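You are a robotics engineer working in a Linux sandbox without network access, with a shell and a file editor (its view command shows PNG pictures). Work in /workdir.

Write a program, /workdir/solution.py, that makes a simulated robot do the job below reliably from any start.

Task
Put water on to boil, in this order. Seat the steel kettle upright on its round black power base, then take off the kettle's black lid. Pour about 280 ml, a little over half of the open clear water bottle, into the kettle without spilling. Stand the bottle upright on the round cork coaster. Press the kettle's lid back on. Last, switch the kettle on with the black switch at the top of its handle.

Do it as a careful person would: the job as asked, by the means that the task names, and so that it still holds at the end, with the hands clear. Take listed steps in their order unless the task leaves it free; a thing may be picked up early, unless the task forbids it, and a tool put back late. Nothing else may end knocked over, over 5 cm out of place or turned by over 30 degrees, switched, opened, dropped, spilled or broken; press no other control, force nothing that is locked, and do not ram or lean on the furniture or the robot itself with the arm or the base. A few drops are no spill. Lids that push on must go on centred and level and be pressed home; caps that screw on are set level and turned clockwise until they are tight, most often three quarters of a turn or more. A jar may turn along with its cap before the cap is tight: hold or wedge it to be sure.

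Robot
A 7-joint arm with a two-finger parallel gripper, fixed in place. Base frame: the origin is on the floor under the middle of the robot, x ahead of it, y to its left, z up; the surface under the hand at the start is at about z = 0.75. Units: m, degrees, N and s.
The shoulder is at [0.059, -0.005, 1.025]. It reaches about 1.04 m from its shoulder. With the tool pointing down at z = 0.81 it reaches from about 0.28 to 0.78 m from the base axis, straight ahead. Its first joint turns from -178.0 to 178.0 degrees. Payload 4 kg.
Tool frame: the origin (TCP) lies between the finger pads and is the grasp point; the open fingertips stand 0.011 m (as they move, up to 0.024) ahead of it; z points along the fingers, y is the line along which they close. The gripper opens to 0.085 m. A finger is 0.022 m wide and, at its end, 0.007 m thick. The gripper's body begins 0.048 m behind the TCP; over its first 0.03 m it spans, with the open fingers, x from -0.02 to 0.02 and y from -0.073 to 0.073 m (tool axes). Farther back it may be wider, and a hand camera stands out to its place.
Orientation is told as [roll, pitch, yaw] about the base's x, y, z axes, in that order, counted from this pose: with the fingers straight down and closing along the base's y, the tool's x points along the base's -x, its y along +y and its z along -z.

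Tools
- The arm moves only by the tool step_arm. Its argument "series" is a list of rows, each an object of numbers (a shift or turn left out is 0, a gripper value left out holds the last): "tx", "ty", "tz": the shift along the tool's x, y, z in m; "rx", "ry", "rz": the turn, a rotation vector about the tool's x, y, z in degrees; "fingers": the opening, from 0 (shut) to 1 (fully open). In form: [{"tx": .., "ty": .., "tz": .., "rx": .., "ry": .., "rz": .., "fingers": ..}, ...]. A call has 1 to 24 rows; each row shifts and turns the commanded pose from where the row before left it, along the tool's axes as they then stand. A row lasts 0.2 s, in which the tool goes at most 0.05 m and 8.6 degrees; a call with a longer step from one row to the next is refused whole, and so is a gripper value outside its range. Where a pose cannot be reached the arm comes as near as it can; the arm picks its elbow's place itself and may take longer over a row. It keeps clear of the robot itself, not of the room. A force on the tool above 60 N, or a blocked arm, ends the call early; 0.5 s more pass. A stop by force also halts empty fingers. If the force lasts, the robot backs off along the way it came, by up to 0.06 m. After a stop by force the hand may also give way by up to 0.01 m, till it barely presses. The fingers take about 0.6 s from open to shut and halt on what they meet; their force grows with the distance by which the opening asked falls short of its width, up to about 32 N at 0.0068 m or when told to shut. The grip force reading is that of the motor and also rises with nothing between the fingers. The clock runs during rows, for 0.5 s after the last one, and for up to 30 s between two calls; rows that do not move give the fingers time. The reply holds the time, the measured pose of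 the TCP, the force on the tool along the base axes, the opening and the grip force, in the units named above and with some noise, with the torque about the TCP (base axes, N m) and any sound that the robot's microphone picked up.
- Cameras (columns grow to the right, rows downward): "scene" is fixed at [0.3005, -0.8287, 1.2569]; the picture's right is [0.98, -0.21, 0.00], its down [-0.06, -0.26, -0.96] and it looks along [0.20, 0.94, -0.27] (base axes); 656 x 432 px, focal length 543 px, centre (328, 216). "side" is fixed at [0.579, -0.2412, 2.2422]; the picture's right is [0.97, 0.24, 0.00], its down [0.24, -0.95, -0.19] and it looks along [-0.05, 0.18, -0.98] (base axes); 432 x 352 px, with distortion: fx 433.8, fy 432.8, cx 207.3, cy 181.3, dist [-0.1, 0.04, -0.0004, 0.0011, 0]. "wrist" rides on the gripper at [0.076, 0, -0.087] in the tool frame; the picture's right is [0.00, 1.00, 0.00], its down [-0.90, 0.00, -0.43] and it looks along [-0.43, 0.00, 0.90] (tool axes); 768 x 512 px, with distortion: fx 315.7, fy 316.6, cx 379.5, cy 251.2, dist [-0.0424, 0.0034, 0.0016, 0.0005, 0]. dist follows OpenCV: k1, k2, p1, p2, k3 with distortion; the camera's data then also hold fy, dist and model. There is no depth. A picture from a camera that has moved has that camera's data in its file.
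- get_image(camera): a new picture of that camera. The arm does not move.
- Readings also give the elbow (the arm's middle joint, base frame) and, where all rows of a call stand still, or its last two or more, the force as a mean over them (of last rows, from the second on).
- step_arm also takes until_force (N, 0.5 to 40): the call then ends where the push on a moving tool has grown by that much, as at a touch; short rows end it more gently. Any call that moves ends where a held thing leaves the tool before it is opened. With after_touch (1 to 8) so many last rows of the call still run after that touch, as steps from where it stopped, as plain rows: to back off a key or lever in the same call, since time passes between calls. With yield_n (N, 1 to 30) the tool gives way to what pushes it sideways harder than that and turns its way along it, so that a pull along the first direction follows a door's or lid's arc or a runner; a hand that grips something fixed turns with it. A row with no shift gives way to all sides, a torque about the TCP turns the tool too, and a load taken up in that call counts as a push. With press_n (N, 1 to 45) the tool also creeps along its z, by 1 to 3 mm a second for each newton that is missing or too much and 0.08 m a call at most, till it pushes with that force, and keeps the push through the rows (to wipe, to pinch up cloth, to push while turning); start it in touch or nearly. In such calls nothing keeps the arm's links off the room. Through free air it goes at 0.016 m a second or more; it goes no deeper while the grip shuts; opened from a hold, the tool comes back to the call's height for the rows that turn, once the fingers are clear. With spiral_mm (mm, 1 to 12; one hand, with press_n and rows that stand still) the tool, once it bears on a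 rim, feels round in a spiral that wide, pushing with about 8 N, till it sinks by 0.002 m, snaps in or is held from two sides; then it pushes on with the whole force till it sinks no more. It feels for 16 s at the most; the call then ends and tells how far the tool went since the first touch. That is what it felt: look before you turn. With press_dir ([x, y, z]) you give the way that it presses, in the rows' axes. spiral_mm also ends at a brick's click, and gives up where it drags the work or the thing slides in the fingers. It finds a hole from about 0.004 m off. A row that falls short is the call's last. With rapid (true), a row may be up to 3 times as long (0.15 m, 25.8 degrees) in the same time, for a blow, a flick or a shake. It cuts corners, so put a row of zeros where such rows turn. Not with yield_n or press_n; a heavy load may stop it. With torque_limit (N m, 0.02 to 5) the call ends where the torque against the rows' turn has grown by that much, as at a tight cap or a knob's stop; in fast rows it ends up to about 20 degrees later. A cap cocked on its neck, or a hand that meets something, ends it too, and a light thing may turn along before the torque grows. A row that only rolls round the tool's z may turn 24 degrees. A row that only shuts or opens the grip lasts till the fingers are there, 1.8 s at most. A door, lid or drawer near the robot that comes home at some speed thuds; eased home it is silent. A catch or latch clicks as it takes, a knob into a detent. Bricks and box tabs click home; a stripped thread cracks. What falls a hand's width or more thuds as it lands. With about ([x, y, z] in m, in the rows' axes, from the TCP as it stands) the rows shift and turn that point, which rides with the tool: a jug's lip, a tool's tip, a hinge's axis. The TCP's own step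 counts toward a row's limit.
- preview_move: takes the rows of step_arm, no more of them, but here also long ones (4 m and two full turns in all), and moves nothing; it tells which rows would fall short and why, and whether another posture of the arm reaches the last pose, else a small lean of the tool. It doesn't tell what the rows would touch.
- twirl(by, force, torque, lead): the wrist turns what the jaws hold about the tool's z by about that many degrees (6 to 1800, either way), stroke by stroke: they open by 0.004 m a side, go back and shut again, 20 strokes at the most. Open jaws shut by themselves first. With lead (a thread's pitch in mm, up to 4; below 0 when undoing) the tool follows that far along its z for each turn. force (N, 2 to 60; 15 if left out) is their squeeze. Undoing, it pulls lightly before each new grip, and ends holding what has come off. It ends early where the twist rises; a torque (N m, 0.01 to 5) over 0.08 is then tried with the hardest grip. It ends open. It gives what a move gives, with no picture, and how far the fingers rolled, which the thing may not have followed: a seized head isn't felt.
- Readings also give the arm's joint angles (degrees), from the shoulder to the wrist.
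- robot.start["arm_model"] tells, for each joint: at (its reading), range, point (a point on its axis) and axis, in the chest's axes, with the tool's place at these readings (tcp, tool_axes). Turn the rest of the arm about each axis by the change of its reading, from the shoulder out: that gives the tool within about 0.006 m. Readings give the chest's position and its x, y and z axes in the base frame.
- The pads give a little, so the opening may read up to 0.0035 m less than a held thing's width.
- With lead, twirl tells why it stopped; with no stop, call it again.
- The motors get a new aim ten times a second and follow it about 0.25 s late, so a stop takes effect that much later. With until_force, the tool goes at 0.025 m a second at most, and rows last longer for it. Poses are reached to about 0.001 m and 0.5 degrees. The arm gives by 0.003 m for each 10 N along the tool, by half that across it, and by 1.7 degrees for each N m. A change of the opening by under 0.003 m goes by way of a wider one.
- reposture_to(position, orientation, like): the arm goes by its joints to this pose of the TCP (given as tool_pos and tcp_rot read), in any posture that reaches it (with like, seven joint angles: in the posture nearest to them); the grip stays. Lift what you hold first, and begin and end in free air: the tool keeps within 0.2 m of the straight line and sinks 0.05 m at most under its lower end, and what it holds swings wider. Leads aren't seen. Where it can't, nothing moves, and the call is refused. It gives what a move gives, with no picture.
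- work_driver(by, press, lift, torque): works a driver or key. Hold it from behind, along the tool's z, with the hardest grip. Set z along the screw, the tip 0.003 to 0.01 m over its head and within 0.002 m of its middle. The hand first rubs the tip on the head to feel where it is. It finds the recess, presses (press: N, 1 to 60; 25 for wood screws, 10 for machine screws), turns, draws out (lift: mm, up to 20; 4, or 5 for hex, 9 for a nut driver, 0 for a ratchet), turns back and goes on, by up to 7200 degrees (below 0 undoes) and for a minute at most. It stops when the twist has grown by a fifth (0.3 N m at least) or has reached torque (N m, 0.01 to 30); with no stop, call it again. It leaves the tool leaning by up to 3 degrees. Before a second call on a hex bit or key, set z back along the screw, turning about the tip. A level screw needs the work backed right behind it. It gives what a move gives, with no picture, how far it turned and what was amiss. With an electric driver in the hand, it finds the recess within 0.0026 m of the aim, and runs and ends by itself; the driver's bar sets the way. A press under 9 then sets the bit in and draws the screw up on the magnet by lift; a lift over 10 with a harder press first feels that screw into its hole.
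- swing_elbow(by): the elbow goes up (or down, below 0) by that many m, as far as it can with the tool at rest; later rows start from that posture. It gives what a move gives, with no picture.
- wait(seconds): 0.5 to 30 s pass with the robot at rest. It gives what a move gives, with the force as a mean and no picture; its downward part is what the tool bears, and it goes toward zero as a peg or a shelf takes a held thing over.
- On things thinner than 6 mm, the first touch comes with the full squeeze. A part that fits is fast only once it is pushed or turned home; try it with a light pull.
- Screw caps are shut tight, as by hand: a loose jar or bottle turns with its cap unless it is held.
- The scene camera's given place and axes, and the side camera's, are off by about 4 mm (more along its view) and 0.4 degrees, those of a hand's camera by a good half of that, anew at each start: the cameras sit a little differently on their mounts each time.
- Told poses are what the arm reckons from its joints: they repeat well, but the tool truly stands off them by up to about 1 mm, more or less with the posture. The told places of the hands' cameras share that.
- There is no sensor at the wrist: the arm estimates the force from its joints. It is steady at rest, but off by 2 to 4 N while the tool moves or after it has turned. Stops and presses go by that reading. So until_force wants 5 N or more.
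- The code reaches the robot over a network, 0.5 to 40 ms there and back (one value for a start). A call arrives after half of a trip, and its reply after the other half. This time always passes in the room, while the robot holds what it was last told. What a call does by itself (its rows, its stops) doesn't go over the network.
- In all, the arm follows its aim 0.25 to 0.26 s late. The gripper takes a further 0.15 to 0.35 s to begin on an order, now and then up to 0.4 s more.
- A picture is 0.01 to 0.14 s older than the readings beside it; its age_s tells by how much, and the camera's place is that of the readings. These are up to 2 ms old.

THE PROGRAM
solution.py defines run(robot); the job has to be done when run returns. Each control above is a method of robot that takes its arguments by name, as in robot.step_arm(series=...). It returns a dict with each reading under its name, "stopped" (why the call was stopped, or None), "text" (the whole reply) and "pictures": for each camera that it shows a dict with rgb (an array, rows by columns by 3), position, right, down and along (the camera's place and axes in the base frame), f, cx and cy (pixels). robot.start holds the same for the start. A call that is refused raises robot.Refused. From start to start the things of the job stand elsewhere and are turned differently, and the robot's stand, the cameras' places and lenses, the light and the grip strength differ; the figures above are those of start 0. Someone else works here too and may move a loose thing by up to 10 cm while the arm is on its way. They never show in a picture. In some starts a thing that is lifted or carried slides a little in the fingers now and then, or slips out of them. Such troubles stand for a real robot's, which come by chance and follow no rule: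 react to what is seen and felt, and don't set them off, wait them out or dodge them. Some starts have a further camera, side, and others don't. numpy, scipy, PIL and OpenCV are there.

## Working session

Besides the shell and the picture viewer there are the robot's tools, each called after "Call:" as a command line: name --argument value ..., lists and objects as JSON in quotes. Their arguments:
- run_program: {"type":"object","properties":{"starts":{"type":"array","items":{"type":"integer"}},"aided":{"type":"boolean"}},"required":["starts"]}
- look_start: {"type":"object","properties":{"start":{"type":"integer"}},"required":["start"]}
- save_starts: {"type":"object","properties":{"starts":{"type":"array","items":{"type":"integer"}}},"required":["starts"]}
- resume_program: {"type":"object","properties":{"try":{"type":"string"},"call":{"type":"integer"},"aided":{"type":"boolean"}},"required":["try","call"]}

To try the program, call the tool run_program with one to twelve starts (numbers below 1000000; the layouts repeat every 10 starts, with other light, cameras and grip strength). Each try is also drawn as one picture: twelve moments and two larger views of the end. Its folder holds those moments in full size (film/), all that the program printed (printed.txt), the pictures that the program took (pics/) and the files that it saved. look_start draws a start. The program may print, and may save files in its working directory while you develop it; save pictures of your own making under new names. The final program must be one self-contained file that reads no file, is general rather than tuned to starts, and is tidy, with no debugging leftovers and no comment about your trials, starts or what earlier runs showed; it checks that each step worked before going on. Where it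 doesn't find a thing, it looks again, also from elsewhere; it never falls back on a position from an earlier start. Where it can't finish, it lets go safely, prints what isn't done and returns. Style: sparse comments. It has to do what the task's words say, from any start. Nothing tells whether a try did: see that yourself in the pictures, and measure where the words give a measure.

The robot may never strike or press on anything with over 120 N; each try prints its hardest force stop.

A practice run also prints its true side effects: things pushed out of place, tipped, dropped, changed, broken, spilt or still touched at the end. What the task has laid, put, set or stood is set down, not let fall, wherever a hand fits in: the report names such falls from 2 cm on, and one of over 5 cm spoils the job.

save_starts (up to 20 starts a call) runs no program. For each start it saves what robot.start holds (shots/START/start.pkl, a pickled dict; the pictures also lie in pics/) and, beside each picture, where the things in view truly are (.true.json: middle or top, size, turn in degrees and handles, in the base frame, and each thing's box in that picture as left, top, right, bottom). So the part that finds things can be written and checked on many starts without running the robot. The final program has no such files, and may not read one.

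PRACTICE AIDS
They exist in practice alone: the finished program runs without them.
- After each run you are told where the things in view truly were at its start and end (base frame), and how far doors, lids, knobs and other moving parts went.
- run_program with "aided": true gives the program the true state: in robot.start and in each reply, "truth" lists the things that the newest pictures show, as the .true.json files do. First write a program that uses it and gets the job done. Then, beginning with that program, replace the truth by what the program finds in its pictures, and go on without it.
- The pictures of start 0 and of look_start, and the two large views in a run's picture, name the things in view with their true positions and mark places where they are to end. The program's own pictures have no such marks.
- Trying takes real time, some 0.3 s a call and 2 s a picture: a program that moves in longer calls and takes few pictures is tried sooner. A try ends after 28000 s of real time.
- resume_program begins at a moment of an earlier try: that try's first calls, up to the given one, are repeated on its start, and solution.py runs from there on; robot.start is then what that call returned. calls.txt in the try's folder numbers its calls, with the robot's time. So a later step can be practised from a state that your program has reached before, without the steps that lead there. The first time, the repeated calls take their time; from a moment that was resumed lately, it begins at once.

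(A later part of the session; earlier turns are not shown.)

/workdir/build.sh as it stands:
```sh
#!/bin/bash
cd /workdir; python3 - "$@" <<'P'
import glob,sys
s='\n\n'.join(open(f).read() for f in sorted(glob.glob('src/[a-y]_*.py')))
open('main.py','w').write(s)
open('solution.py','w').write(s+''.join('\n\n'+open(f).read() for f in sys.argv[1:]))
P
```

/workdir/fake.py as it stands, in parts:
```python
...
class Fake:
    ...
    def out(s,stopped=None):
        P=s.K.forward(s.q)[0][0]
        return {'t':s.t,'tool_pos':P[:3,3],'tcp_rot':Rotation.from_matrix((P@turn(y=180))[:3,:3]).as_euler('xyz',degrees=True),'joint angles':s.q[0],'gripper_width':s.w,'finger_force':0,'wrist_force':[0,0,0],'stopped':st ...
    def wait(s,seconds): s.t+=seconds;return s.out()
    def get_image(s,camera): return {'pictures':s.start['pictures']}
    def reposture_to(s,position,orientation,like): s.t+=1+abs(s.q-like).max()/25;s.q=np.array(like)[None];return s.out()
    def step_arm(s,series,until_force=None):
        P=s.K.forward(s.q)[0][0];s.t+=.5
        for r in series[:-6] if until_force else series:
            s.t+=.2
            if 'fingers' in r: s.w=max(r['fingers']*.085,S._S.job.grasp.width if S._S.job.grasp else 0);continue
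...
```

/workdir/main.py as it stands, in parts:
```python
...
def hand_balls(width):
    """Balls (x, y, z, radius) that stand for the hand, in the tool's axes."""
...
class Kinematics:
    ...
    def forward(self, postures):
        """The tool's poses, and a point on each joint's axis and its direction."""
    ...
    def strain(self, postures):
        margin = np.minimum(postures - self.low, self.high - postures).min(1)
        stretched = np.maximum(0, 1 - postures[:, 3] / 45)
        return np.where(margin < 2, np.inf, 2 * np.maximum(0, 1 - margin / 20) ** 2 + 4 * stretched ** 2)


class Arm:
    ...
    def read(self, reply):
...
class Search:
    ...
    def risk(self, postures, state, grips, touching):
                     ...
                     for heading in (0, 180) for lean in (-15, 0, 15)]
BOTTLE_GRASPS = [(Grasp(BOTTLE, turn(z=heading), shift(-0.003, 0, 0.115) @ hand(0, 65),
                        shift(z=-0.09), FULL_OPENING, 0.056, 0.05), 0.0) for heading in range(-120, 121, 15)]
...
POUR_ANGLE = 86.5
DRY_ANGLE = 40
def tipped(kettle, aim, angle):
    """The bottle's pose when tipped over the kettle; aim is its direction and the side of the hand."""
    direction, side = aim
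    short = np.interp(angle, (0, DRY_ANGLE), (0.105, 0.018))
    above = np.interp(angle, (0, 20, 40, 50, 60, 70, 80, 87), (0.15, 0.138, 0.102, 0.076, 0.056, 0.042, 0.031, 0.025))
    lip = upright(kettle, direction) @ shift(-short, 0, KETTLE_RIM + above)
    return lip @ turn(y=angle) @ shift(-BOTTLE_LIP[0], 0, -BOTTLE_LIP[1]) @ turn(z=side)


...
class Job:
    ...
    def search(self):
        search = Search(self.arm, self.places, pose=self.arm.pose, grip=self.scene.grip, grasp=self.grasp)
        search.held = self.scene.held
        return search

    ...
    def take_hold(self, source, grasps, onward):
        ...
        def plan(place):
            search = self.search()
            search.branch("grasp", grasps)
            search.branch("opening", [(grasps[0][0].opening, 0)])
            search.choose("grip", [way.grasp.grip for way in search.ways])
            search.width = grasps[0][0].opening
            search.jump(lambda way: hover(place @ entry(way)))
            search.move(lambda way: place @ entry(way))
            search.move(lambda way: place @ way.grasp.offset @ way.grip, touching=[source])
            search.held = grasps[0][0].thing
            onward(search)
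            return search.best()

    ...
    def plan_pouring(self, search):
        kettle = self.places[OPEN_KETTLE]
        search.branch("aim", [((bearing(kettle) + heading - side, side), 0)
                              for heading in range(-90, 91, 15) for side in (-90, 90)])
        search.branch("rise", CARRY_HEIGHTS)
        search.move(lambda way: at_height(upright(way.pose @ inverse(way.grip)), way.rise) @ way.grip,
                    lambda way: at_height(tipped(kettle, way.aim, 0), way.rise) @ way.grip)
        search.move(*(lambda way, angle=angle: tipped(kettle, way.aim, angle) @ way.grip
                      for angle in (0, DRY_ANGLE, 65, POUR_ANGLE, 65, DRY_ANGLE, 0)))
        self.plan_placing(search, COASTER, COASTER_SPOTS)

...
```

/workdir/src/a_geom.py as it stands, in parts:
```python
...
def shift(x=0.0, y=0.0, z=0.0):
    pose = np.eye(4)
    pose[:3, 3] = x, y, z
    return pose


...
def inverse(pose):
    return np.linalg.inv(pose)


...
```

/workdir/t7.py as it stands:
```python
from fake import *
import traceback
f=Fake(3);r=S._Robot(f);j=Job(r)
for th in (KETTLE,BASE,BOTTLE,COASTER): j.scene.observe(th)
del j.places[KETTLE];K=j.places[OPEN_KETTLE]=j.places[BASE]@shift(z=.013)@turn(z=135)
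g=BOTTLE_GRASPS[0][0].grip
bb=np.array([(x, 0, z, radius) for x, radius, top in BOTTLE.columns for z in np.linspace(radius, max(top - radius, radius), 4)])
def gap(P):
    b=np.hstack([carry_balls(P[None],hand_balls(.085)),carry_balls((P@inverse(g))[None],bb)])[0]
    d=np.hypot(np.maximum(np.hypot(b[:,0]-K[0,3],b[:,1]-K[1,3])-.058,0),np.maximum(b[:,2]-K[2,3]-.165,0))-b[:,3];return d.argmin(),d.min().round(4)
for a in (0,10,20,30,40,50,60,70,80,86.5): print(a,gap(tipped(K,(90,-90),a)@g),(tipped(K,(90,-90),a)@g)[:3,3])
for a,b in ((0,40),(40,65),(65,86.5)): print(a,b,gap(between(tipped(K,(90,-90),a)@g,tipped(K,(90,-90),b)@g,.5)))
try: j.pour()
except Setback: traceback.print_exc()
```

```bash
cd /workdir && cat > ed.py <<'E'
import glob
def sub(f,a,b,n=1):
    f=glob.glob(f'src/{f}_*.py')[0] if len(f)==1 else f
    s=open(f).read();assert s.count(a)>=1 and (n==0 or s.count(a)==n),(f,a,s.count(a));open(f,'w').write(s.replace(a,b))
def cut(f,a,b,new):
    f=glob.glob(f'src/{f}_*.py')[0] if len(f)==1 else f
    s=open(f).read();i=s.index(a);j=s.index(b,i+1) if b else len(s);open(f,'w').write(s[:i]+new+s[j:])
E
python3 - <<'E'
from ed import *
cut('g','    short = np.interp','    lip = upright','''    angles = (0, 30, 45, 55, 65, 75, 87)
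    short = np.interp(angle, angles, (0.105, 0.055, 0.025, 0.022, 0.02, 0.018, 0.018))
    above = np.interp(angle, angles, (0.15, 0.13, 0.108, 0.088, 0.062, 0.04, 0.028))
''')
sub('g','search.held = grasps[0][0].thing','search.held, search.width = grasps[0][0].thing, grasps[0][0].width')
sub('g','(0, DRY_ANGLE, 65, POUR_ANGLE, 65, DRY_ANGLE, 0)','(0, 45, 65, POUR_ANGLE, 65, 45, 0)')
sub('t7.py','hand_balls(.085)','hand_balls(.056)')
E
./build.sh dbg.py; wc -l src/*; python3 t7.py 2>&1 | grep -v '\^\^\|~~' | head -14; time python3 fake.py 0 1 2 3 4 5 6 7 8 9
```

```text
  107 src/a_geom.py
  112 src/b_shapes.py
  247 src/c_vision.py
  161 src/d_arm.py
  112 src/e_plan.py
   89 src/f_scene.py
  380 src/g_job.py
 1208 total
Traceback (most recent call last):
  File "/workdir/t7.py", line 13, in <module>
    try: j.pour()
  File "/workdir/solution.py", line 1274, in f
    r = old(self, *a, **k)
  File "/workdir/solution.py", line 1144, in pour
    self.pick(BOTTLE, BOTTLE_GRASPS, self.plan_pouring)
  File "/workdir/solution.py", line 986, in pick
    self.take_hold(source, grasps, lift_and_on)
  File "/workdir/solution.py", line 964, in take_hold
    way = self.reach_for(source, plan, entry)
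  File "/workdir/solution.py", line 932, in reach_for
    way = plan(place)
  File "/workdir/solution.py", line 961, in plan
START 0
 plan cost 3.26 of 110 cpu 0.1 {'grasp': '180/15', 'opening': 0.07, 'posture': array([  33,   48,   50,   31,  -40,   94, -169]), 'turn': 90}
 plan cost 1.87 of 264 cpu 0.7 {'grasp': '-90/48', 'opening': 0.04, 'posture': array([ 83,  11,  50, 107,  22,  21, -32]), 'height': 0.865, 'spot': '[0.    0.    0.013] yaw 60.0 tilt 0.0'}
 plan cost 1.92 of 838 cpu 1.9 {'grasp': '-0/10', 'opening': 0.05, 'posture': array([-6, 22,  0, 71, -9, 84, 67]), 'height': 0.865, 'spot': '[ 0.548 -0.168  0.75 ] yaw 30.0 tilt 0.0'}
not done: pour no safe way within reach was found
END t 91.80501465036798 calls 46 switch 0.0
START 1
 plan cost 4.75 of 218 cpu 0.5 {'grasp': '-90/48', 'opening': 0.04, 'posture': array([ 30,  -2,  50, 118, -54,  60, 108]), 'height': 0.865, 'spot': '[0.    0.    0.013] yaw 165.0 tilt 0.0'}
 plan cost 2.25 of 521 cpu 1.1 {'grasp': '180/35', 'opening': 0.05, 'posture': array([ 16,  39,   0,  50,  20,  61, -36]), 'height': 0.865, 'spot': '[0.716 0.    0.75 ] yaw 180.0 tilt 0.0'}
not done: pour no safe way within reach was found
END t 69.55967694589131 calls 36 switch 0.0
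START 2
 plan cost 1.65 of 366 cpu 1.0 {'grasp': '-90/48', 'opening': 0.04, 'posture': array([  53,   17,    0,   96,   49,   80, -104]), 'height': 0.865, 'spot': '[0.    0.    0.013] yaw 75.0 tilt 0.0'}
 plan cost 1.97 of 1185 cpu 1.7 {'grasp': '-0/10', 'opening': 0.05, 'posture': array([ -6,  40,   0,  39, -10,  99,  79]), 'height': 0.865, 'spot': '[ 0.632 -0.168  0.75 ] yaw 30.0 tilt 0.0'}
not done: pour no safe way within reach was found
END t 70.95096476377972 calls 36 switch 0.0
START 3
 plan cost 1.94 of 245 cpu 0.6 {'grasp': '-90/48', 'opening': 0.04, 'posture': array([  0,   7, -50, 112,  62,  49, -83]), 'height': 0.865, 'spot': '[0.    0.    0.013] yaw 135.0 tilt 0.0'}
 plan cost 5.37 of 879 cpu 1.7 {'grasp': '0/10', 'opening': 0.05, 'posture': array([  20,   53,   50,   17,  146, -109,  -47]), 'height': 0.865, 'spot': '[0.52  0.028 0.75 ] yaw 90.0 tilt 0.0'}
not done: pour no safe way within reach was found
END t 73.12097859752566 calls 36 switch 0.0
START 4
 plan cost 2.18 of 429 cpu 1.0 {'grasp': '-90/60', 'opening': 0.04, 'posture': array([ 53,  24,   0,  95,  73,  53, -99]), 'height': 0.865, 'spot': '[0.    0.    0.013] yaw 45.0 tilt 0.0'}
 plan cost 1.87 of 1416 cpu 1.8 {'grasp': '-0/10', 'opening': 0.05, 'posture': array([-6, 37,  0, 44, -8, 92, 50]), 'height': 0.865, 'spot': '[0.548 0.084 0.75 ] yaw 30.0 tilt 0.0'}
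not done: pour no safe way within reach was found
END t 70.27671541824613 calls 36 switch 0.0
START 5
 plan cost 4.25 of 73 cpu 0.3 {'grasp': '-90/48', 'opening': 0.04, 'posture': array([ 34,  -3,  25, 119, -54,  41,  90]), 'height': 0.865, 'spot': '[0.    0.    0.013] yaw 150.0 tilt 0.0'}
 plan cost 2.24 of 744 cpu 1.6 {'grasp': '180/35', 'opening': 0.05, 'posture': array([ 11,  37,   0,  55,  25,  63, -48]), 'height': 0.865, 'spot': '[ 0.688 -0.112  0.75 ] yaw 150.0 tilt 0.0'}
 plan cost 5.41 of 36 cpu 2.2 {'grasp': '-0/65', 'opening': 0.085, 'posture': array([-61,  34, -25,  88, 107, -29, -77]), 'aim': (np.float64(134.92882515522842), -90), 'rise': 0.865, 'height': 0.865, 'spot': '[0.    0.    0.006] y
poured 0
 plan cost 3.33 of 36 cpu 0.1 {'grasp': '180/35', 'opening': 0.05, 'posture': array([  0,  18,   0,  85,  22,  48, -40]), 'height': 0.865, 'spot': '[0.    0.    0.136] yaw -0.0 tilt 0.0'}
 plan cost 0.31 of 90 cpu 0.1 {'touch': '[ 0.1003 -0.      0.2079] yaw -0.0 tilt 160.0', 'opening': 0.0, 'posture': array([ 10,  39,   0,  44,  13,  82, -40])}
END t 174.84654696707088 calls 87 switch 0.0
START 6
 plan cost 1.96 of 328 cpu 0.8 {'grasp': '-90/48', 'opening': 0.04, 'posture': array([ 14,   9, -50, 110,  62,  60, -92]), 'height': 0.865, 'spot': '[0.    0.    0.013] yaw 135.0 tilt 0.0'}
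 plan cost 3.29 of 892 cpu 1.7 {'grasp': '0/10', 'opening': 0.05, 'posture': array([  37,   47,   50,   33,  152, -103,  -54]), 'height': 0.865, 'spot': '[0.464 0.14  0.75 ] yaw 60.0 tilt 0.0'}
not done: pour no safe way within reach was found
END t 72.39699266932922 calls 36 switch 0.0
START 7
 plan cost 27.50 of 202 cpu 0.6 {'grasp': '-90/48', 'opening': 0.04, 'posture': array([ 78,  51,  50,  46,  12, 100, -85]), 'height': 0.865, 'spot': '[0.    0.    0.013] yaw 150.0 tilt 0.0'}
 plan cost 3.80 of 683 cpu 1.7 {'grasp': '180/22', 'opening': 0.05, 'posture': array([ 29,  41,  50,  50, 158, -79, 158]), 'height': 0.865, 'spot': '[ 0.632 -0.14   0.75 ] yaw 90.0 tilt 0.0'}
not done: pour no safe way within reach was found
END t 90.72580507276905 calls 36 switch 0.0
START 8
 plan cost 1.72 of 279 cpu 0.9 {'grasp': '-90/48', 'opening': 0.04, 'posture': array([-60,  14, -50, 106, -44,  52,  98]), 'height': 0.865, 'spot': '[0.    0.    0.013] yaw 150.0 tilt 0.0'}
 plan cost 2.27 of 690 cpu 1.9 {'grasp': '180/35', 'opening': 0.05, 'posture': array([  8,  36,   0,  56,  24,  61, -44]), 'height': 0.865, 'spot': '[0.688 0.14  0.75 ] yaw 150.0 tilt 0.0'}
 plan cost 12.22 of 24 cpu 2.6 {'grasp': '30/65', 'opening': 0.085, 'posture': array([-82,  16, -25, 115, 114, -69, -55]), 'aim': (np.float64(132.5844885351871), -90), 'rise': 0.99, 'height': 0.865, 'spot': '[0.    0.    0.006] ya
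poured 0
 plan cost 4.21 of 36 cpu 0.2 {'grasp': '180/22', 'opening': 0.05, 'posture': array([ 45,  38,  50,  56, 164, -79, 144]), 'height': 0.865, 'spot': '[0.    0.    0.136] yaw -0.0 tilt 0.0'}
 plan cost 1.65 of 91 cpu 0.1 {'touch': '[ 0.1003 -0.      0.2079] yaw -0.0 tilt 160.0', 'opening': 0.0, 'posture': array([ 25,  42,  50,  47, 155, -82, 160])}
END t 185.5077233192096 calls 87 switch 0.0
START 9
 plan cost 2.19 of 340 cpu 0.8 {'grasp': '-90/48', 'opening': 0.04, 'posture': array([ 13,  21, -50,  99,  70,  60, -86]), 'height': 0.865, 'spot': '[0.    0.    0.013] yaw 135.0 tilt 0.0'}
 plan cost 4.23 of 798 cpu 1.6 {'grasp': '180/22', 'opening': 0.05, 'posture': array([ 24,  47,  50,  37, 159, -88, 141]), 'height': 0.865, 'spot': '[0.576 0.056 0.75 ] yaw 90.0 tilt 0.0'}
not done: pour no safe way within reach was found
END t 85.39200602729738 calls 36 switch 0.0
real	1m4.030s
user	1m2.570s
sys	0m0.468s
```

```bash
cd /workdir && sed -i 's/((0,40),(40,65),(65,86.5))/((0,45),(45,65),(65,86.5))/' t7.py; python3 t7.py 2>/dev/null
```

```text
0 (np.int64(16), np.float64(0.0295)) [ 0.711  -0.0265  0.984 ]
10 (np.int64(17), np.float64(0.0373)) [ 0.711  -0.026   0.9809]
20 (np.int64(7), np.float64(0.0335)) [ 0.711  -0.0246  0.9806]
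30 (np.int64(7), np.float64(0.0269)) [ 0.711  -0.0218  0.9828]
40 (np.int64(7), np.float64(0.0142)) [ 0.711  -0.014   0.9794]
50 (np.int64(7), np.float64(0.0041)) [ 0.711  -0.0125  0.9752]
60 (np.int64(7), np.float64(0.0025)) [ 0.711  -0.0177  0.9668]
70 (np.int64(7), np.float64(0.0104)) [ 0.711  -0.0206  0.9586]
80 (np.int64(19), np.float64(0.0122)) [ 0.711  -0.0217  0.959 ]
86.5 (np.int64(19), np.float64(0.0122)) [ 0.711  -0.0216  0.9632]
0 45 (np.int64(7), np.float64(0.0305))
45 65 (np.int64(7), np.float64(0.0003))
65 86.5 (np.int64(8), np.float64(0.0134))
== pour t=0
```

```bash
cd /workdir && python3 - <<'E'
from ed import *
sub('g','(0.15, 0.13, 0.108, 0.088, 0.062, 0.04, 0.028)','(0.15, 0.132, 0.113, 0.093, 0.068, 0.044, 0.03)')
sub('g','shift(-0.003, 0, 0.115)','shift(-0.003, 0, 0.106)')
sub('fake.py',"        P=s.K.forward(s.q)[0][0]\n        return","""        P=s.K.forward(s.q)[0][0]
        if V:
            se=S._S.job.search();st=s.K.forward(s.q);L={}
            def tr(fr,ev,a):
                if ev=='return' and fr.f_code.co_name=='risk': L.update(fr.f_locals)
            sys.setprofile(tr);se.risk(s.q,st,inverse([S._S.job.scene.grip]) if se.held else None,());sys.setprofile(None)
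            G=(np.hypot(np.maximum(L['beside'],0),np.maximum(L['above'],0))-L['radius'])[0]
            print(f"    p{P[:3,3].round(3)} wrist{st[1][0,5].round(2)} q{s.q[0].round().astype(int)} strain {s.K.strain(s.q)[0]:.2f} beyond {L['beyond'][0]:.3f} gap {L['gap'][0]:.3f} {[int(i) for i in np.unravel_index(G.argmin(),G.shape)]}")
        return""")
sub('fake.py',"JIT={}","JIT={};import os;V=os.environ.get('V')")
E
./build.sh dbg.py;  python3 t7.py 2>/dev/null | head -13; V=1 python3 fake.py 7 3 | uniq | cut -c1-200
```

```text
0 (np.int64(16), np.float64(0.0295)) [ 0.711  -0.0265  0.975 ]
10 (np.int64(7), np.float64(0.0354)) [ 0.711  -0.0275  0.9727]
20 (np.int64(7), np.float64(0.0279)) [ 0.711  -0.0276  0.9735]
30 (np.int64(7), np.float64(0.0231)) [ 0.711  -0.0263  0.977 ]
40 (np.int64(7), np.float64(0.0135)) [ 0.711  -0.0198  0.9765]
50 (np.int64(7), np.float64(0.0072)) [ 0.711  -0.0194  0.9744]
60 (np.int64(7), np.float64(0.0096)) [ 0.711  -0.0255  0.9678]
70 (np.int64(8), np.float64(0.0169)) [ 0.711  -0.0291  0.9605]
80 (np.int64(19), np.float64(0.0151)) [ 0.711  -0.0306  0.9606]
86.5 (np.int64(19), np.float64(0.0141)) [ 0.711  -0.0306  0.9648]
0 45 (np.int64(7), np.float64(0.0262))
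45 65 (np.int64(7), np.float64(0.006))
65 86.5 (np.int64(8), np.float64(0.0201))
START 7
    p[0.5 0.  1.2] wrist[ 0.32 -0.    1.45] q[ 0 -7  0 95  0 57  0] strain 0.00 beyond -0.225 gap 0.263 [0, 0]
 plan cost 27.50 of 202 cpu 0.6 {'grasp': '-90/48', 'opening': 0.04, 'posture': array([ 78,  51,  50,  46,  12, 100, -85]), 'height': 0.865, 'spot': '[0.    0.    0.013] yaw 150.0 tilt 0.0'}
    p[0.49  0.356 1.1  ] wrist[0.36 0.54 1.31] q[ 78  51  50  46  12 100 -85] strain 0.04 beyond 0.195 gap 0.149 [5, 1]
    p[0.49  0.356 0.865] wrist[0.36 0.54 1.07] q[  81   65   46   66    6   75 -101] strain 0.00 beyond 0.196 gap 0.018 [5, 2]
    p[0.5   0.344 0.862] wrist[0.37 0.53 1.07] q[  80   64   46   68    6   73 -100] strain 0.00 beyond 0.188 gap 0.003 [5, 2]
    p[0.528 0.309 0.855] wrist[0.4  0.5  1.06] q[ 77  64  47  72   7  67 -98] strain 0.00 beyond 0.167 gap -0.016 [7, 2]
    p[0.528 0.309 0.875] wrist[0.4  0.5  1.08] q[ 78  62  47  72   7  68 -97] strain 0.00 beyond 0.167 gap 0.176 [0, 0]
    p[0.528 0.309 0.97 ] wrist[0.4  0.5  1.18] q[ 78  55  49  67  10  77 -92] strain 0.00 beyond 0.167 gap 0.245 [0, 0]
    p[0.581 0.213 0.97 ] wrist[0.35 0.25 1.18] q[ 79  33  55 114  36  12 -74] strain 0.00 beyond -0.035 gap 0.209 [2, 0]
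    p[0.658 0.073 0.97 ] wrist[ 0.53 -0.12  1.18] q[ 10  38  39  96 100 -71 -54] strain 0.00 beyond -0.040 gap 0.238 [0, 0]
    p[0.658 0.073 0.893] wrist[ 0.53 -0.12  1.1 ] q[  8  45  36  99  93 -68 -43] strain 0.00 beyond -0.040 gap 0.194 [4, 2]
    p[0.658 0.073 0.883] wrist[ 0.53 -0.12  1.09] q[  8  46  35 100  92 -68 -42] strain 0.00 beyond -0.040 gap 0.184 [4, 2]
    p[0.658 0.073 0.868] wrist[ 0.53 -0.12  1.07] q[  8  48  35 100  90 -68 -40] strain 0.00 beyond -0.040 gap 0.169 [4, 2]
    p[0.627 0.022 0.878] wrist[ 0.5  -0.17  1.08] q[  2  46  37 103  94 -72 -36] strain 0.00 beyond -0.171 gap 0.018 [5, 2]
    p[0.627 0.022 1.1  ] wrist[ 0.5  -0.17  1.31] q[  7  28  44  87 112 -82 -68] strain 0.00 beyond -0.171 gap 0.137 [5, 1]
    p[0.5   0.013 1.2  ] wrist[0.32 0.01 1.45] q[ -63  -11  -50   94  162  -59 -164] strain 0.36 beyond -0.222 gap 0.257 [0, 0]
 plan cost 3.80 of 683 cpu 1.9 {'grasp': '180/22', 'opening': 0.05, 'posture': array([ 29,  41,  50,  50, 158, -79, 158]), 'height': 0.865, 'spot': '[ 0.632 -0.14   0.75 ] yaw 90.0 tilt 0.0'}
    p[0.719 0.034 1.1  ] wrist[0.62 0.09 1.39] q[ 29  41  50  50 158 -79 158] strain 0.03 beyond -0.053 gap 0.129 [10, 1]
    p[0.719 0.035 1.014] wrist[0.62 0.09 1.3 ] q[ 32  43  49  64 157 -65 159] strain 0.08 beyond -0.048 gap 0.042 [5, 1]
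    p[0.724 0.031 0.998] wrist[0.62 0.09 1.28] q[ 31  44  49  65 156 -63 160] strain 0.10 beyond -0.046 gap 0.026 [5, 1]
    p[0.741 0.021 0.949] wrist[0.64 0.08 1.24] q[ 29  48  47  66 154 -58 161] strain 0.18 beyond -0.041 gap -0.011 [5, 1]
    p[0.741 0.021 1.019] wrist[0.64 0.08 1.31] q[ 28  45  48  57 155 -68 160] strain 0.10 beyond -0.040 gap 0.016 [21, 1]
    p[0.741 0.021 1.019] wrist[0.64 0.08 1.31] q[ 28  45  48  57 155 -68 160] strain 0.10 beyond -0.040 gap 0.039 [21, 4]
    p[ 0.723 -0.005  1.019] wrist[0.63 0.07 1.31] q[ 29  45  52  60 156 -69 152] strain 0.01 beyond -0.059 gap 0.041 [21, 3]
    p[ 0.632 -0.137  1.019] wrist[ 0.63 -0.02  1.31] q[ 25  49  66  62 156 -82 118] strain 0.01 beyond -0.130 gap 0.102 [21, 2]
    p[ 0.632 -0.137  0.825] wrist[ 0.63 -0.02  1.11] q[ 26  61  59  78 148 -58 118] strain 0.00 beyond -0.123 gap 0.054 [18, 3]
    p[ 0.632 -0.137  0.815] wrist[ 0.63 -0.02  1.1 ] q[ 26  62  59  79 147 -57 118] strain 0.00 beyond -0.122 gap 0.053 [18, 3]
    p[ 0.632 -0.137  0.8  ] wrist[ 0.63 -0.02  1.09] q[ 26  63  58  79 146 -55 118] strain 0.00 beyond -0.120 gap 0.051 [19, 3]
    p[ 0.632 -0.111  0.864] wrist[0.63 0.01 1.15] q[ 29  58  61  77 150 -63 116] strain 0.00 beyond -0.118 gap 0.041 [13, 3]
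    p[ 0.632 -0.111  1.1  ] wrist[0.63 0.01 1.39] q[ 23  46  66  48 157 -96 115] strain 0.03 beyond -0.135 gap 0.181 [10, 3]
    p[0.5   0.013 1.2  ] wrist[0.32 0.01 1.45] q[ -63  -11  -50   94  162  -59 -164] strain 0.36 beyond -0.217 gap 0.257 [0, 0]
 plan cost 3.25 of 337 cpu 4.1 {'grasp': '-0/65', 'opening': 0.085, 'posture': array([-87,  27, -50, 108, 101, -25, -63]), 'aim': (np.float64(91.53983828862361), -90), 'rise': 0.865, 'height': 0.865, 
    p[ 0.579 -0.299  1.099] wrist[ 0.3  -0.3   1.23] q[-87  27 -50 108 101 -25 -63] strain 0.00 beyond -0.077 gap 0.141 [5, 2]
    p[ 0.579 -0.299  0.894] wrist[ 0.3  -0.3   1.02] q[-75  51 -33 118  53 -35   3] strain 0.00 beyond -0.077 gap 0.049 [5, 1]
    p[ 0.6   -0.299  0.884] wrist[ 0.32 -0.3   1.01] q[-72  52 -33 116  51 -35   4] strain 0.00 beyond -0.069 gap 0.033 [5, 1]
    p[ 0.661 -0.299  0.855] wrist[ 0.38 -0.3   0.99] q[-64  58 -31 107  46 -34   6] strain 0.00 beyond -0.046 gap 0.006 [5, 1]
    p[ 0.661 -0.299  0.875] wrist[ 0.38 -0.3   1.01] q[-64  56 -33 107  47 -32   4] strain 0.00 beyond -0.053 gap 0.072 [21, 4]
    p[ 0.661 -0.299  0.971] wrist[ 0.38 -0.3   1.1 ] q[-71  47 -44 106  55 -19  -8] strain 0.00 beyond -0.053 gap 0.108 [21, 4]
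    p[ 0.744 -0.098  0.971] wrist[ 0.46 -0.11  1.1 ] q[-30  38 -22 111  13 -30   7] strain 0.00 beyond -0.067 gap 0.030 [21, 1]
    p[ 0.744 -0.098  0.975] wrist[ 0.46 -0.11  1.11] q[-30  38 -23 110  13 -29   7] strain 0.00 beyond -0.067 gap 0.029 [21, 1]
    p[ 0.744 -0.091  0.976] wrist[ 0.46 -0.01  1.08] q[  3  38   8 115 -15 -44  45] strain 0.00 beyond -0.064 gap 0.013 [12, 1]
    p[ 0.744 -0.102  0.961] wrist[0.46 0.02 0.98] q[ 19  53  23 116 -27 -66  70] strain 0.00 beyond -0.054 gap 0.014 [14, 3]
    p[ 0.744 -0.102  0.965] wrist[0.46 0.02 0.97] q[ 21  55  26 116 -28 -68  74] strain 0.00 beyond -0.054 gap 0.011 [16, 2]
    p[ 0.744 -0.098  0.975] wrist[ 0.46 -0.11  1.11] q[-30  38 -22 110  14 -29   6] strain 0.00 beyond -0.067 gap 0.029 [21, 1]
poured 0
    p[ 0.744 -0.098  0.975] wrist[ 0.46 -0.11  1.11] q[-30  38 -22 110  14 -29   6] strain 0.00 beyond -0.067 gap 0.029 [21, 1]
    p[ 0.471 -0.092  0.975] wrist[ 0.25 -0.27  1.11] q[-89  40 -49 126 116 -41 -37] strain 0.01 beyond -0.129 gap 0.113 [21, 4]
    p[ 0.312 -0.089  0.975] wrist[ 0.17 -0.33  1.11] q[-101   38  -42  123  148  -68  -39] strain 0.00 beyond -0.063 gap 0.108 [13, 0]
    p[ 0.311 -0.089  0.887] wrist[ 0.17 -0.33  1.02] q[-97  52 -36 125 151 -55 -32] strain 0.00 beyond -0.063 gap 0.108 [13, 0]
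    p[ 0.312 -0.089  0.877] wrist[ 0.17 -0.33  1.01] q[-97  53 -36 124 152 -54 -31] strain 0.00 beyond -0.063 gap 0.103 [13, 0]
    p[ 0.312 -0.089  0.862] wrist[ 0.17 -0.33  0.99] q[-96  56 -35 124 152 -52 -30] strain 0.00 beyond -0.053 gap 0.088 [13, 0]
    p[ 0.271 -0.159  0.9  ] wrist[ 0.13 -0.4   1.03] q[-102   50  -33  113  158  -70  -34] strain 0.04 beyond 0.007 gap 0.049 [5, 1]
    p[ 0.271 -0.159  1.1  ] wrist[ 0.13 -0.4   1.23] q[-108   27  -40  104  148  -99  -47] strain 0.01 beyond 0.007 gap 0.110 [12, 0]
    p[0.5   0.013 1.2  ] wrist[0.32 0.01 1.45] q[ -63  -11  -50   94  162  -59 -164] strain 0.36 beyond -0.201 gap 0.257 [0, 0]
 plan cost 4.60 of 72 cpu 0.2 {'grasp': '180/10', 'opening': 0.05, 'posture': array([   9,   43,   50,   42,  157, -101,  115]), 'height': 0.865, 'spot': '[0.    0.    0.136] yaw -0.0 tilt 0.0'}
    p[ 0.632 -0.126  1.1  ] wrist[ 0.63 -0.07  1.4 ] q[   9   43   50   42  157 -101  115] strain 0.08 beyond -0.032 gap 0.183 [10, 3]
    p[ 0.632 -0.125  0.869] wrist[ 0.63 -0.07  1.17] q[ 16  51  47  74 152 -65 119] strain 0.00 beyond -0.032 gap 0.047 [5, 6]
    p[ 0.632 -0.128  0.852] wrist[ 0.63 -0.07  1.16] q[ 15  53  46  75 151 -63 119] strain 0.00 beyond -0.029 gap 0.030 [10, 6]
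    p[ 0.632 -0.137  0.8  ] wrist[ 0.63 -0.08  1.1 ] q[ 14  57  44  77 149 -57 121] strain 0.00 beyond -0.021 gap -0.011 [5, 6]
    p[ 0.632 -0.137  0.82 ] wrist[ 0.63 -0.08  1.12] q[ 14  55  45  76 150 -59 121] strain 0.00 beyond -0.021 gap 0.070 [17, 3]
    p[ 0.632 -0.137  1.009] wrist[ 0.63 -0.08  1.31] q[ 13  44  50  59 157 -84 117] strain 0.01 beyond -0.021 gap 0.105 [21, 3]
    p[ 0.651 -0.11   1.009] wrist[ 0.64 -0.06  1.31] q[ 14  45  47  57 157 -84 124] strain 0.03 beyond -0.031 gap 0.078 [21, 3]
    p[0.741 0.021 1.009] wrist[0.69 0.05 1.31] q[ 14  52  34  37 158 -87 156] strain 0.16 beyond -0.015 gap 0.031 [21, 4]
    p[0.741 0.022 0.995] wrist[0.69 0.05 1.3 ] q[ 15  52  34  40 158 -84 156] strain 0.09 beyond -0.015 gap 0.017 [21, 3]
    p[0.741 0.022 0.985] wrist[0.69 0.05 1.29] q[ 15  52  34  42 158 -83 157] strain 0.06 beyond -0.015 gap 0.007 [21, 3]
    p[0.741 0.022 0.95 ] wrist[0.69 0.05 1.26] q[ 16  52  34  47 157 -77 158] strain 0.03 beyond -0.015 gap -0.028 [21, 3]
    p[0.731 0.028 1.019] wrist[0.68 0.05 1.32] q[ 16  50  35  40 158 -87 156] strain 0.12 beyond -0.027 gap 0.047 [5, 6]
    p[0.731 0.028 1.1  ] wrist[0.68 0.05 1.4 ] q[   8   55   33   10  155 -108  150] strain 3.18 beyond -0.027 gap 0.128 [5, 3]
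 plan cost 2.92 of 114 cpu 0.1 {'touch': '[0.1053 0.0067 0.2067] yaw 60.0 tilt 140.0', 'opening': 0.0, 'posture': array([  -5,   16,    0,   91,  148,  -43, -127])}
    p[0.649 0.066 1.1  ] wrist[ 0.48 -0.03  1.34] q[  -5   16    0   91  148  -43 -127] strain 0.00 beyond -0.111 gap 0.131 [5, 3]
    p[0.649 0.067 1.01 ] wrist[ 0.48 -0.03  1.25] q[  -9   22   -5  101  138  -29 -114] strain 0.00 beyond -0.110 gap 0.045 [10, 5]
    p[0.649 0.067 0.975] wrist[ 0.48 -0.03  1.21] q[ -11   25   -9  104  133  -24 -107] strain 0.00 beyond -0.110 gap 0.010 [10, 5]
    p[0.649 0.067 0.97 ] wrist[ 0.48 -0.03  1.21] q[ -12   25  -10  104  133  -23 -106] strain 0.00 beyond -0.110 gap 0.005 [5, 5]
    p[0.649 0.067 1.01 ] wrist[ 0.48 -0.03  1.25] q[  -8   22   -5  101  138  -29 -114] strain 0.00 beyond -0.110 gap 0.045 [5, 5]
    p[0.649 0.067 1.1  ] wrist[ 0.48 -0.03  1.34] q[  -4   16    1   91  148  -43 -127] strain 0.00 beyond -0.110 gap 0.135 [10, 5]
END t 211.51447357007987 calls 87 switch 0.0
START 3
    p[ 0.5 -0.   1.2] wrist[ 0.32 -0.    1.45] q[ 0 -7  0 95  0 57  0] strain 0.00 beyond -0.225 gap 0.263 [0, 0]
 plan cost 1.94 of 245 cpu 0.6 {'grasp': '-90/48', 'opening': 0.04, 'posture': array([  0,   7, -50, 112,  62,  49, -83]), 'height': 0.865, 'spot': '[0.    0.    0.013] yaw 135.0 tilt 0.0'}
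    p[0.503 0.201 1.1  ] wrist[0.27 0.22 1.31] q[  0   7 -50 112  62  49 -83] strain 0.00 beyond -0.025 gap 0.149 [5, 1]
    p[0.503 0.201 0.865] wrist[0.27 0.22 1.07] q[  18   40  -38  132  112   62 -144] strain 0.22 beyond -0.046 gap 0.018 [5, 2]
    p[0.518 0.201 0.862] wrist[0.29 0.22 1.07] q[  17   41  -37  130  113   61 -142] strain 0.12 beyond -0.040 gap 0.003 [5, 2]
    p[0.563 0.2   0.855] wrist[0.33 0.22 1.06] q[  14   43  -35  124  116   57 -137] strain 0.00 beyond -0.024 gap -0.016 [7, 2]
    p[0.563 0.2   0.875] wrist[0.33 0.22 1.08] q[  13   40  -36  123  113   55 -134] strain 0.00 beyond -0.035 gap 0.164 [24, 1]
    p[0.563 0.2   0.97 ] wrist[0.33 0.22 1.18] q[   9   26  -39  118   94   48 -113] strain 0.00 beyond -0.035 gap 0.164 [21, 1]
    p[0.645 0.165 0.97 ] wrist[0.47 0.02 1.18] q[-28  34 -44 108 142  -7 -99] strain 0.00 beyond -0.040 gap 0.151 [21, 1]
    p[0.645 0.165 0.893] wrist[0.47 0.02 1.1 ] q[-31  48 -51 112 147   8 -94] strain 0.00 beyond -0.040 gap 0.151 [21, 1]
    p[0.645 0.165 0.883] wrist[0.47 0.02 1.09] q[-31  50 -52 112 148   9 -93] strain 0.00 beyond -0.040 gap 0.151 [21, 1]
    p[0.645 0.165 0.868] wrist[0.47 0.02 1.07] q[-31  53 -53 113 149  12 -93] strain 0.00 beyond -0.040 gap 0.151 [21, 1]
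    p[0.602 0.123 0.878] wrist[ 0.43 -0.03  1.08] q[-42  51 -57 120 152  12 -92] strain 0.00 beyond -0.104 gap 0.018 [5, 2]
    p[0.602 0.123 1.1  ] wrist[ 0.42 -0.03  1.31] q[ -41   16  -47  103  146  -31 -109] strain 0.00 beyond -0.104 gap 0.137 [5, 1]
    p[0.496 0.063 1.2  ] wrist[0.32 0.04 1.45] q[ -55  -11  -50   94  163  -59 -165] strain 0.52 beyond -0.181 gap 0.258 [0, 0]
 plan cost 5.37 of 879 cpu 1.7 {'grasp': '0/10', 'opening': 0.05, 'posture': array([  20,   53,   50,   17,  146, -109,  -47]), 'height': 0.865, 'spot': '[0.52  0.028 0.75 ] yaw 90.0 tilt 0.0'}
    p[0.703 0.101 1.1  ] wrist[0.67 0.14 1.4 ] q[  20   53   50   17  146 -109  -47] strain 2.19 beyond -0.026 gap 0.128 [10, 1]
    p[0.703 0.102 1.018] wrist[0.67 0.14 1.32] q[ 29  51  52  43 148 -90 -41] strain 0.01 beyond -0.026 gap 0.046 [10, 1]
    p[0.705 0.1   1.001] wrist[0.67 0.14 1.31] q[ 29  52  52  45 148 -88 -40] strain 0.00 beyond -0.026 gap 0.029 [5, 1]
    p[0.712 0.093 0.949] wrist[0.67 0.13 1.25] q[ 30  54  51  51 147 -80 -38] strain 0.00 beyond -0.026 gap -0.011 [5, 1]
    p[0.712 0.093 1.019] wrist[0.67 0.13 1.32] q[ 27  52  51  40 148 -92 -41] strain 0.06 beyond -0.026 gap 0.016 [21, 1]
    p[0.712 0.093 1.019] wrist[0.67 0.13 1.32] q[ 27  52  51  40 148 -92 -41] strain 0.06 beyond -0.026 gap 0.039 [21, 4]
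    p[0.672 0.08  1.019] wrist[0.64 0.12 1.32] q[ 33  48  55  52 150 -87 -46] strain 0.00 beyond -0.058 gap 0.036 [21, 4]
    p[0.52  0.031 1.019] wrist[0.52 0.08 1.32] q[ 51  36  71  85 156 -80 -71] strain 0.00 beyond -0.130 gap 0.118 [21, 3]
    p[0.52  0.031 0.825] wrist[0.52 0.08 1.13] q[ 46  49  59 101 141 -54 -63] strain 0.00 beyond -0.099 gap 0.063 [9, 5]
    p[0.52  0.031 0.815] wrist[0.52 0.08 1.12] q[ 45  50  58 102 140 -53 -63] strain 0.00 beyond -0.096 gap 0.062 [9, 5]
    p[0.52  0.031 0.8  ] wrist[0.52 0.08 1.1 ] q[ 44  52  57 102 139 -51 -62] strain 0.00 beyond -0.092 gap 0.062 [9, 5]
    p[0.52  0.043 0.869] wrist[0.52 0.1  1.17] q[ 49  46  63  99 145 -60 -67] strain 0.00 beyond -0.107 gap 0.047 [10, 6]
    p[0.52  0.043 1.1  ] wrist[0.52 0.1  1.4 ] q[ 50  33  72  72 158 -93 -74] strain 0.06 beyond -0.119 gap 0.184 [5, 5]
    p[0.496 0.063 1.2  ] wrist[0.32 0.04 1.45] q[ -55  -11  -50   94  163  -59 -165] strain 0.52 beyond -0.177 gap 0.258 [0, 0]
 plan cost 2.84 of 643 cpu 4.0 {'grasp': '30/65', 'opening': 0.085, 'posture': array([-50,  23,   0, 103, 106, -68, -60]), 'aim': (np.float64(112.26324474058455), -90), 'rise': 0.865, 'height': 0.865,
    p[ 0.571 -0.182  1.099] wrist[ 0.33 -0.32  1.23] q[-50  23   0 103 106 -68 -60] strain 0.00 beyond -0.014 gap 0.141 [5, 2]
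    p[ 0.572 -0.182  0.894] wrist[ 0.33 -0.32  1.02] q[-52  46  -2 112  92 -62 -24] strain 0.00 beyond -0.014 gap 0.049 [5, 1]
    p[ 0.589 -0.172  0.884] wrist[ 0.35 -0.31  1.01] q[-50  48  -3 111  89 -60 -23] strain 0.00 beyond -0.016 gap 0.033 [10, 1]
    p[ 0.642 -0.141  0.855] wrist[ 0.4  -0.28  0.99] q[-44  53  -6 107  82 -56 -21] strain 0.00 beyond -0.024 gap 0.006 [5, 1]
    p[ 0.642 -0.141  0.875] wrist[ 0.4  -0.28  1.01] q[-44  50  -6 108  83 -55 -24] strain 0.00 beyond -0.024 gap 0.101 [12, 4]
    p[ 0.642 -0.141  0.971] wrist[ 0.4  -0.28  1.1 ] q[-43  38  -5 106  91 -55 -40] strain 0.00 beyond -0.024 gap 0.145 [21, 4]
    p[ 0.756 -0.019  0.971] wrist[ 0.5  -0.13  1.1 ] q[-23  40 -10 104  60 -35 -31] strain 0.00 beyond -0.012 gap 0.030 [21, 1]
    p[ 0.756 -0.019  0.975] wrist[ 0.5  -0.13  1.11] q[-23  39 -10 104  61 -35 -32] strain 0.00 beyond -0.012 gap 0.029 [21, 1]
    p[ 0.753 -0.013  0.976] wrist[ 0.46 -0.04  1.08] q[  4  38  14 115  20 -47  24] strain 0.00 beyond -0.000 gap 0.013 [12, 1]
    p[ 0.757 -0.023  0.961] wrist[ 0.45 -0.01  0.98] q[ 19  54  29 118  -1 -74  58] strain 0.00 beyond 0.016 gap 0.015 [24, 1]
    p[ 0.757 -0.023  0.965] wrist[ 0.45 -0.01  0.97] q[ 20  56  31 118  -4 -77  62] strain 0.00 beyond 0.016 gap 0.014 [24, 1]
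    p[ 0.756 -0.019  0.975] wrist[ 0.5  -0.13  1.11] q[-24  39 -12 103  61 -34 -31] strain 0.00 beyond -0.012 gap 0.029 [21, 1]
poured 0
    p[ 0.756 -0.019  0.975] wrist[ 0.5  -0.13  1.11] q[-24  39 -12 103  61 -34 -31] strain 0.00 beyond -0.012 gap 0.029 [21, 1]
    p[ 0.57  -0.151  0.975] wrist[ 0.32 -0.28  1.11] q[-51  33  -5 118  90 -58 -33] strain 0.00 beyond -0.057 gap 0.128 [21, 4]
    p[ 0.439 -0.243  0.975] wrist[ 0.2  -0.38  1.11] q[-69  35   3 113 112 -76 -33] strain 0.00 beyond -0.008 gap 0.201 [21, 4]
    p[ 0.439 -0.243  0.887] wrist[ 0.2  -0.38  1.02] q[-69  46   2 115 108 -71 -20] strain 0.00 beyond -0.008 gap 0.113 [21, 4]
    p[ 0.439 -0.244  0.877] wrist[ 0.2  -0.38  1.01] q[-69  48   2 115 107 -71 -18] strain 0.00 beyond -0.008 gap 0.103 [21, 4]
    p[ 0.439 -0.244  0.862] wrist[ 0.2  -0.38  0.99] q[-69  50   2 114 107 -70 -16] strain 0.00 beyond -0.008 gap 0.087 [21, 4]
    p[ 0.369 -0.284  0.9  ] wrist[ 0.13 -0.42  1.03] q[-77  46   6 110 117 -79 -21] strain 0.00 beyond 0.030 gap 0.049 [5, 1]
    p[ 0.369 -0.284  1.1  ] wrist[ 0.13 -0.42  1.23] q[-76  24   7 101 121 -94 -49] strain 0.00 beyond 0.030 gap 0.139 [5, 2]
    p[0.496 0.063 1.2  ] wrist[0.32 0.04 1.45] q[ -55  -11  -50   94  163  -59 -165] strain 0.52 beyond -0.162 gap 0.258 [0, 0]
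 plan cost 4.92 of 72 cpu 0.2 {'grasp': '180/22', 'opening': 0.05, 'posture': array([  20,   25,    0,   68,   21,   94, -110]), 'height': 0.865, 'spot': '[0.    0.    0.136] yaw -0.0 tilt 0.0'}
    p[0.52  0.057 1.1  ] wrist[0.52 0.17 1.39] q[  20   25    0   68   21   94 -110] strain 0.00 beyond -0.059 gap 0.171 [10, 5]
    p[0.52  0.057 0.865] wrist[0.52 0.17 1.15] q[  21   37    1   94   23   59 -124] strain 0.00 beyond -0.059 gap 0.043 [5, 6]
    p[0.52  0.051 0.849] wrist[0.52 0.17 1.14] q[  21   39    1   95   24   56 -125] strain 0.00 beyond -0.065 gap 0.027 [10, 6]
    p[0.52  0.031 0.8  ] wrist[0.52 0.15 1.09] q[  19   43    3   98   26   48 -126] strain 0.00 beyond -0.083 gap -0.011 [5, 6]
    p[0.52  0.031 0.82 ] wrist[0.52 0.15 1.11] q[  19   41    2   98   25   51 -125] strain 0.00 beyond -0.083 gap 0.066 [13, 3]
    p[0.52  0.031 1.009] wrist[0.52 0.15 1.3 ] q[  18   26    0   83   21   78 -113] strain 0.00 beyond -0.083 gap 0.112 [21, 3]
    p[0.56  0.044 1.009] wrist[0.54 0.16 1.3 ] q[  17   29   -2   78   23   77 -105] strain 0.00 beyond -0.065 gap 0.078 [21, 3]
    p[0.712 0.093 1.009] wrist[0.63 0.17 1.3 ] q[ 13  43 -10  54  27  75 -70] strain 0.00 beyond -0.015 gap 0.031 [21, 4]
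    p[0.712 0.093 0.995] wrist[0.63 0.17 1.28] q[ 13  43 -10  56  28  73 -71] strain 0.00 beyond -0.015 gap 0.017 [21, 3]
    p[0.712 0.093 0.985] wrist[0.63 0.17 1.27] q[ 13  44  -9  58  28  71 -71] strain 0.00 beyond -0.015 gap 0.007 [21, 3]
    p[0.712 0.093 0.95 ] wrist[0.63 0.17 1.24] q[ 13  45  -9  62  29  66 -74] strain 0.00 beyond -0.015 gap -0.028 [21, 3]
    p[0.693 0.112 1.015] wrist[0.61 0.19 1.3 ] q[ 15  41 -10  57  27  75 -72] strain 0.00 beyond -0.005 gap 0.043 [5, 6]
    p[0.693 0.112 1.1  ] wrist[0.61 0.19 1.39] q[ 16  41 -10  42  27  89 -66] strain 0.02 beyond -0.005 gap 0.129 [5, 3]
 plan cost 0.43 of 105 cpu 0.1 {'touch': '[ 0.1004 -0.0006  0.2079] yaw 30.0 tilt 160.0', 'opening': 0.0, 'posture': array([ 21,  29,   0,  62,  12,  74, -38])}
    p[0.643 0.162 1.1  ] wrist[0.54 0.19 1.39] q[ 21  29   0  62  12  74 -38] strain 0.00 beyond -0.014 gap 0.131 [5, 3]
    p[0.643 0.162 1.011] wrist[0.54 0.19 1.3 ] q[ 22  31   0  75  13  59 -42] strain 0.00 beyond -0.022 gap 0.044 [5, 5]
    p[0.643 0.162 0.976] wrist[0.54 0.19 1.27] q[ 22  32   1  79  14  53 -43] strain 0.00 beyond -0.022 gap 0.009 [10, 5]
    p[0.643 0.162 0.971] wrist[0.54 0.19 1.26] q[ 22  32   1  80  14  52 -43] strain 0.00 beyond -0.022 gap 0.004 [10, 5]
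    p[0.643 0.162 1.011] wrist[0.54 0.19 1.3 ] q[ 22  31   0  75  13  59 -42] strain 0.00 beyond -0.022 gap 0.044 [5, 5]
    p[0.643 0.162 1.1  ] wrist[0.54 0.19 1.39] q[ 21  29   0  62  12  74 -38] strain 0.00 beyond -0.022 gap 0.133 [5, 3]
END t 177.9473496571631 calls 87 switch 0.0
```

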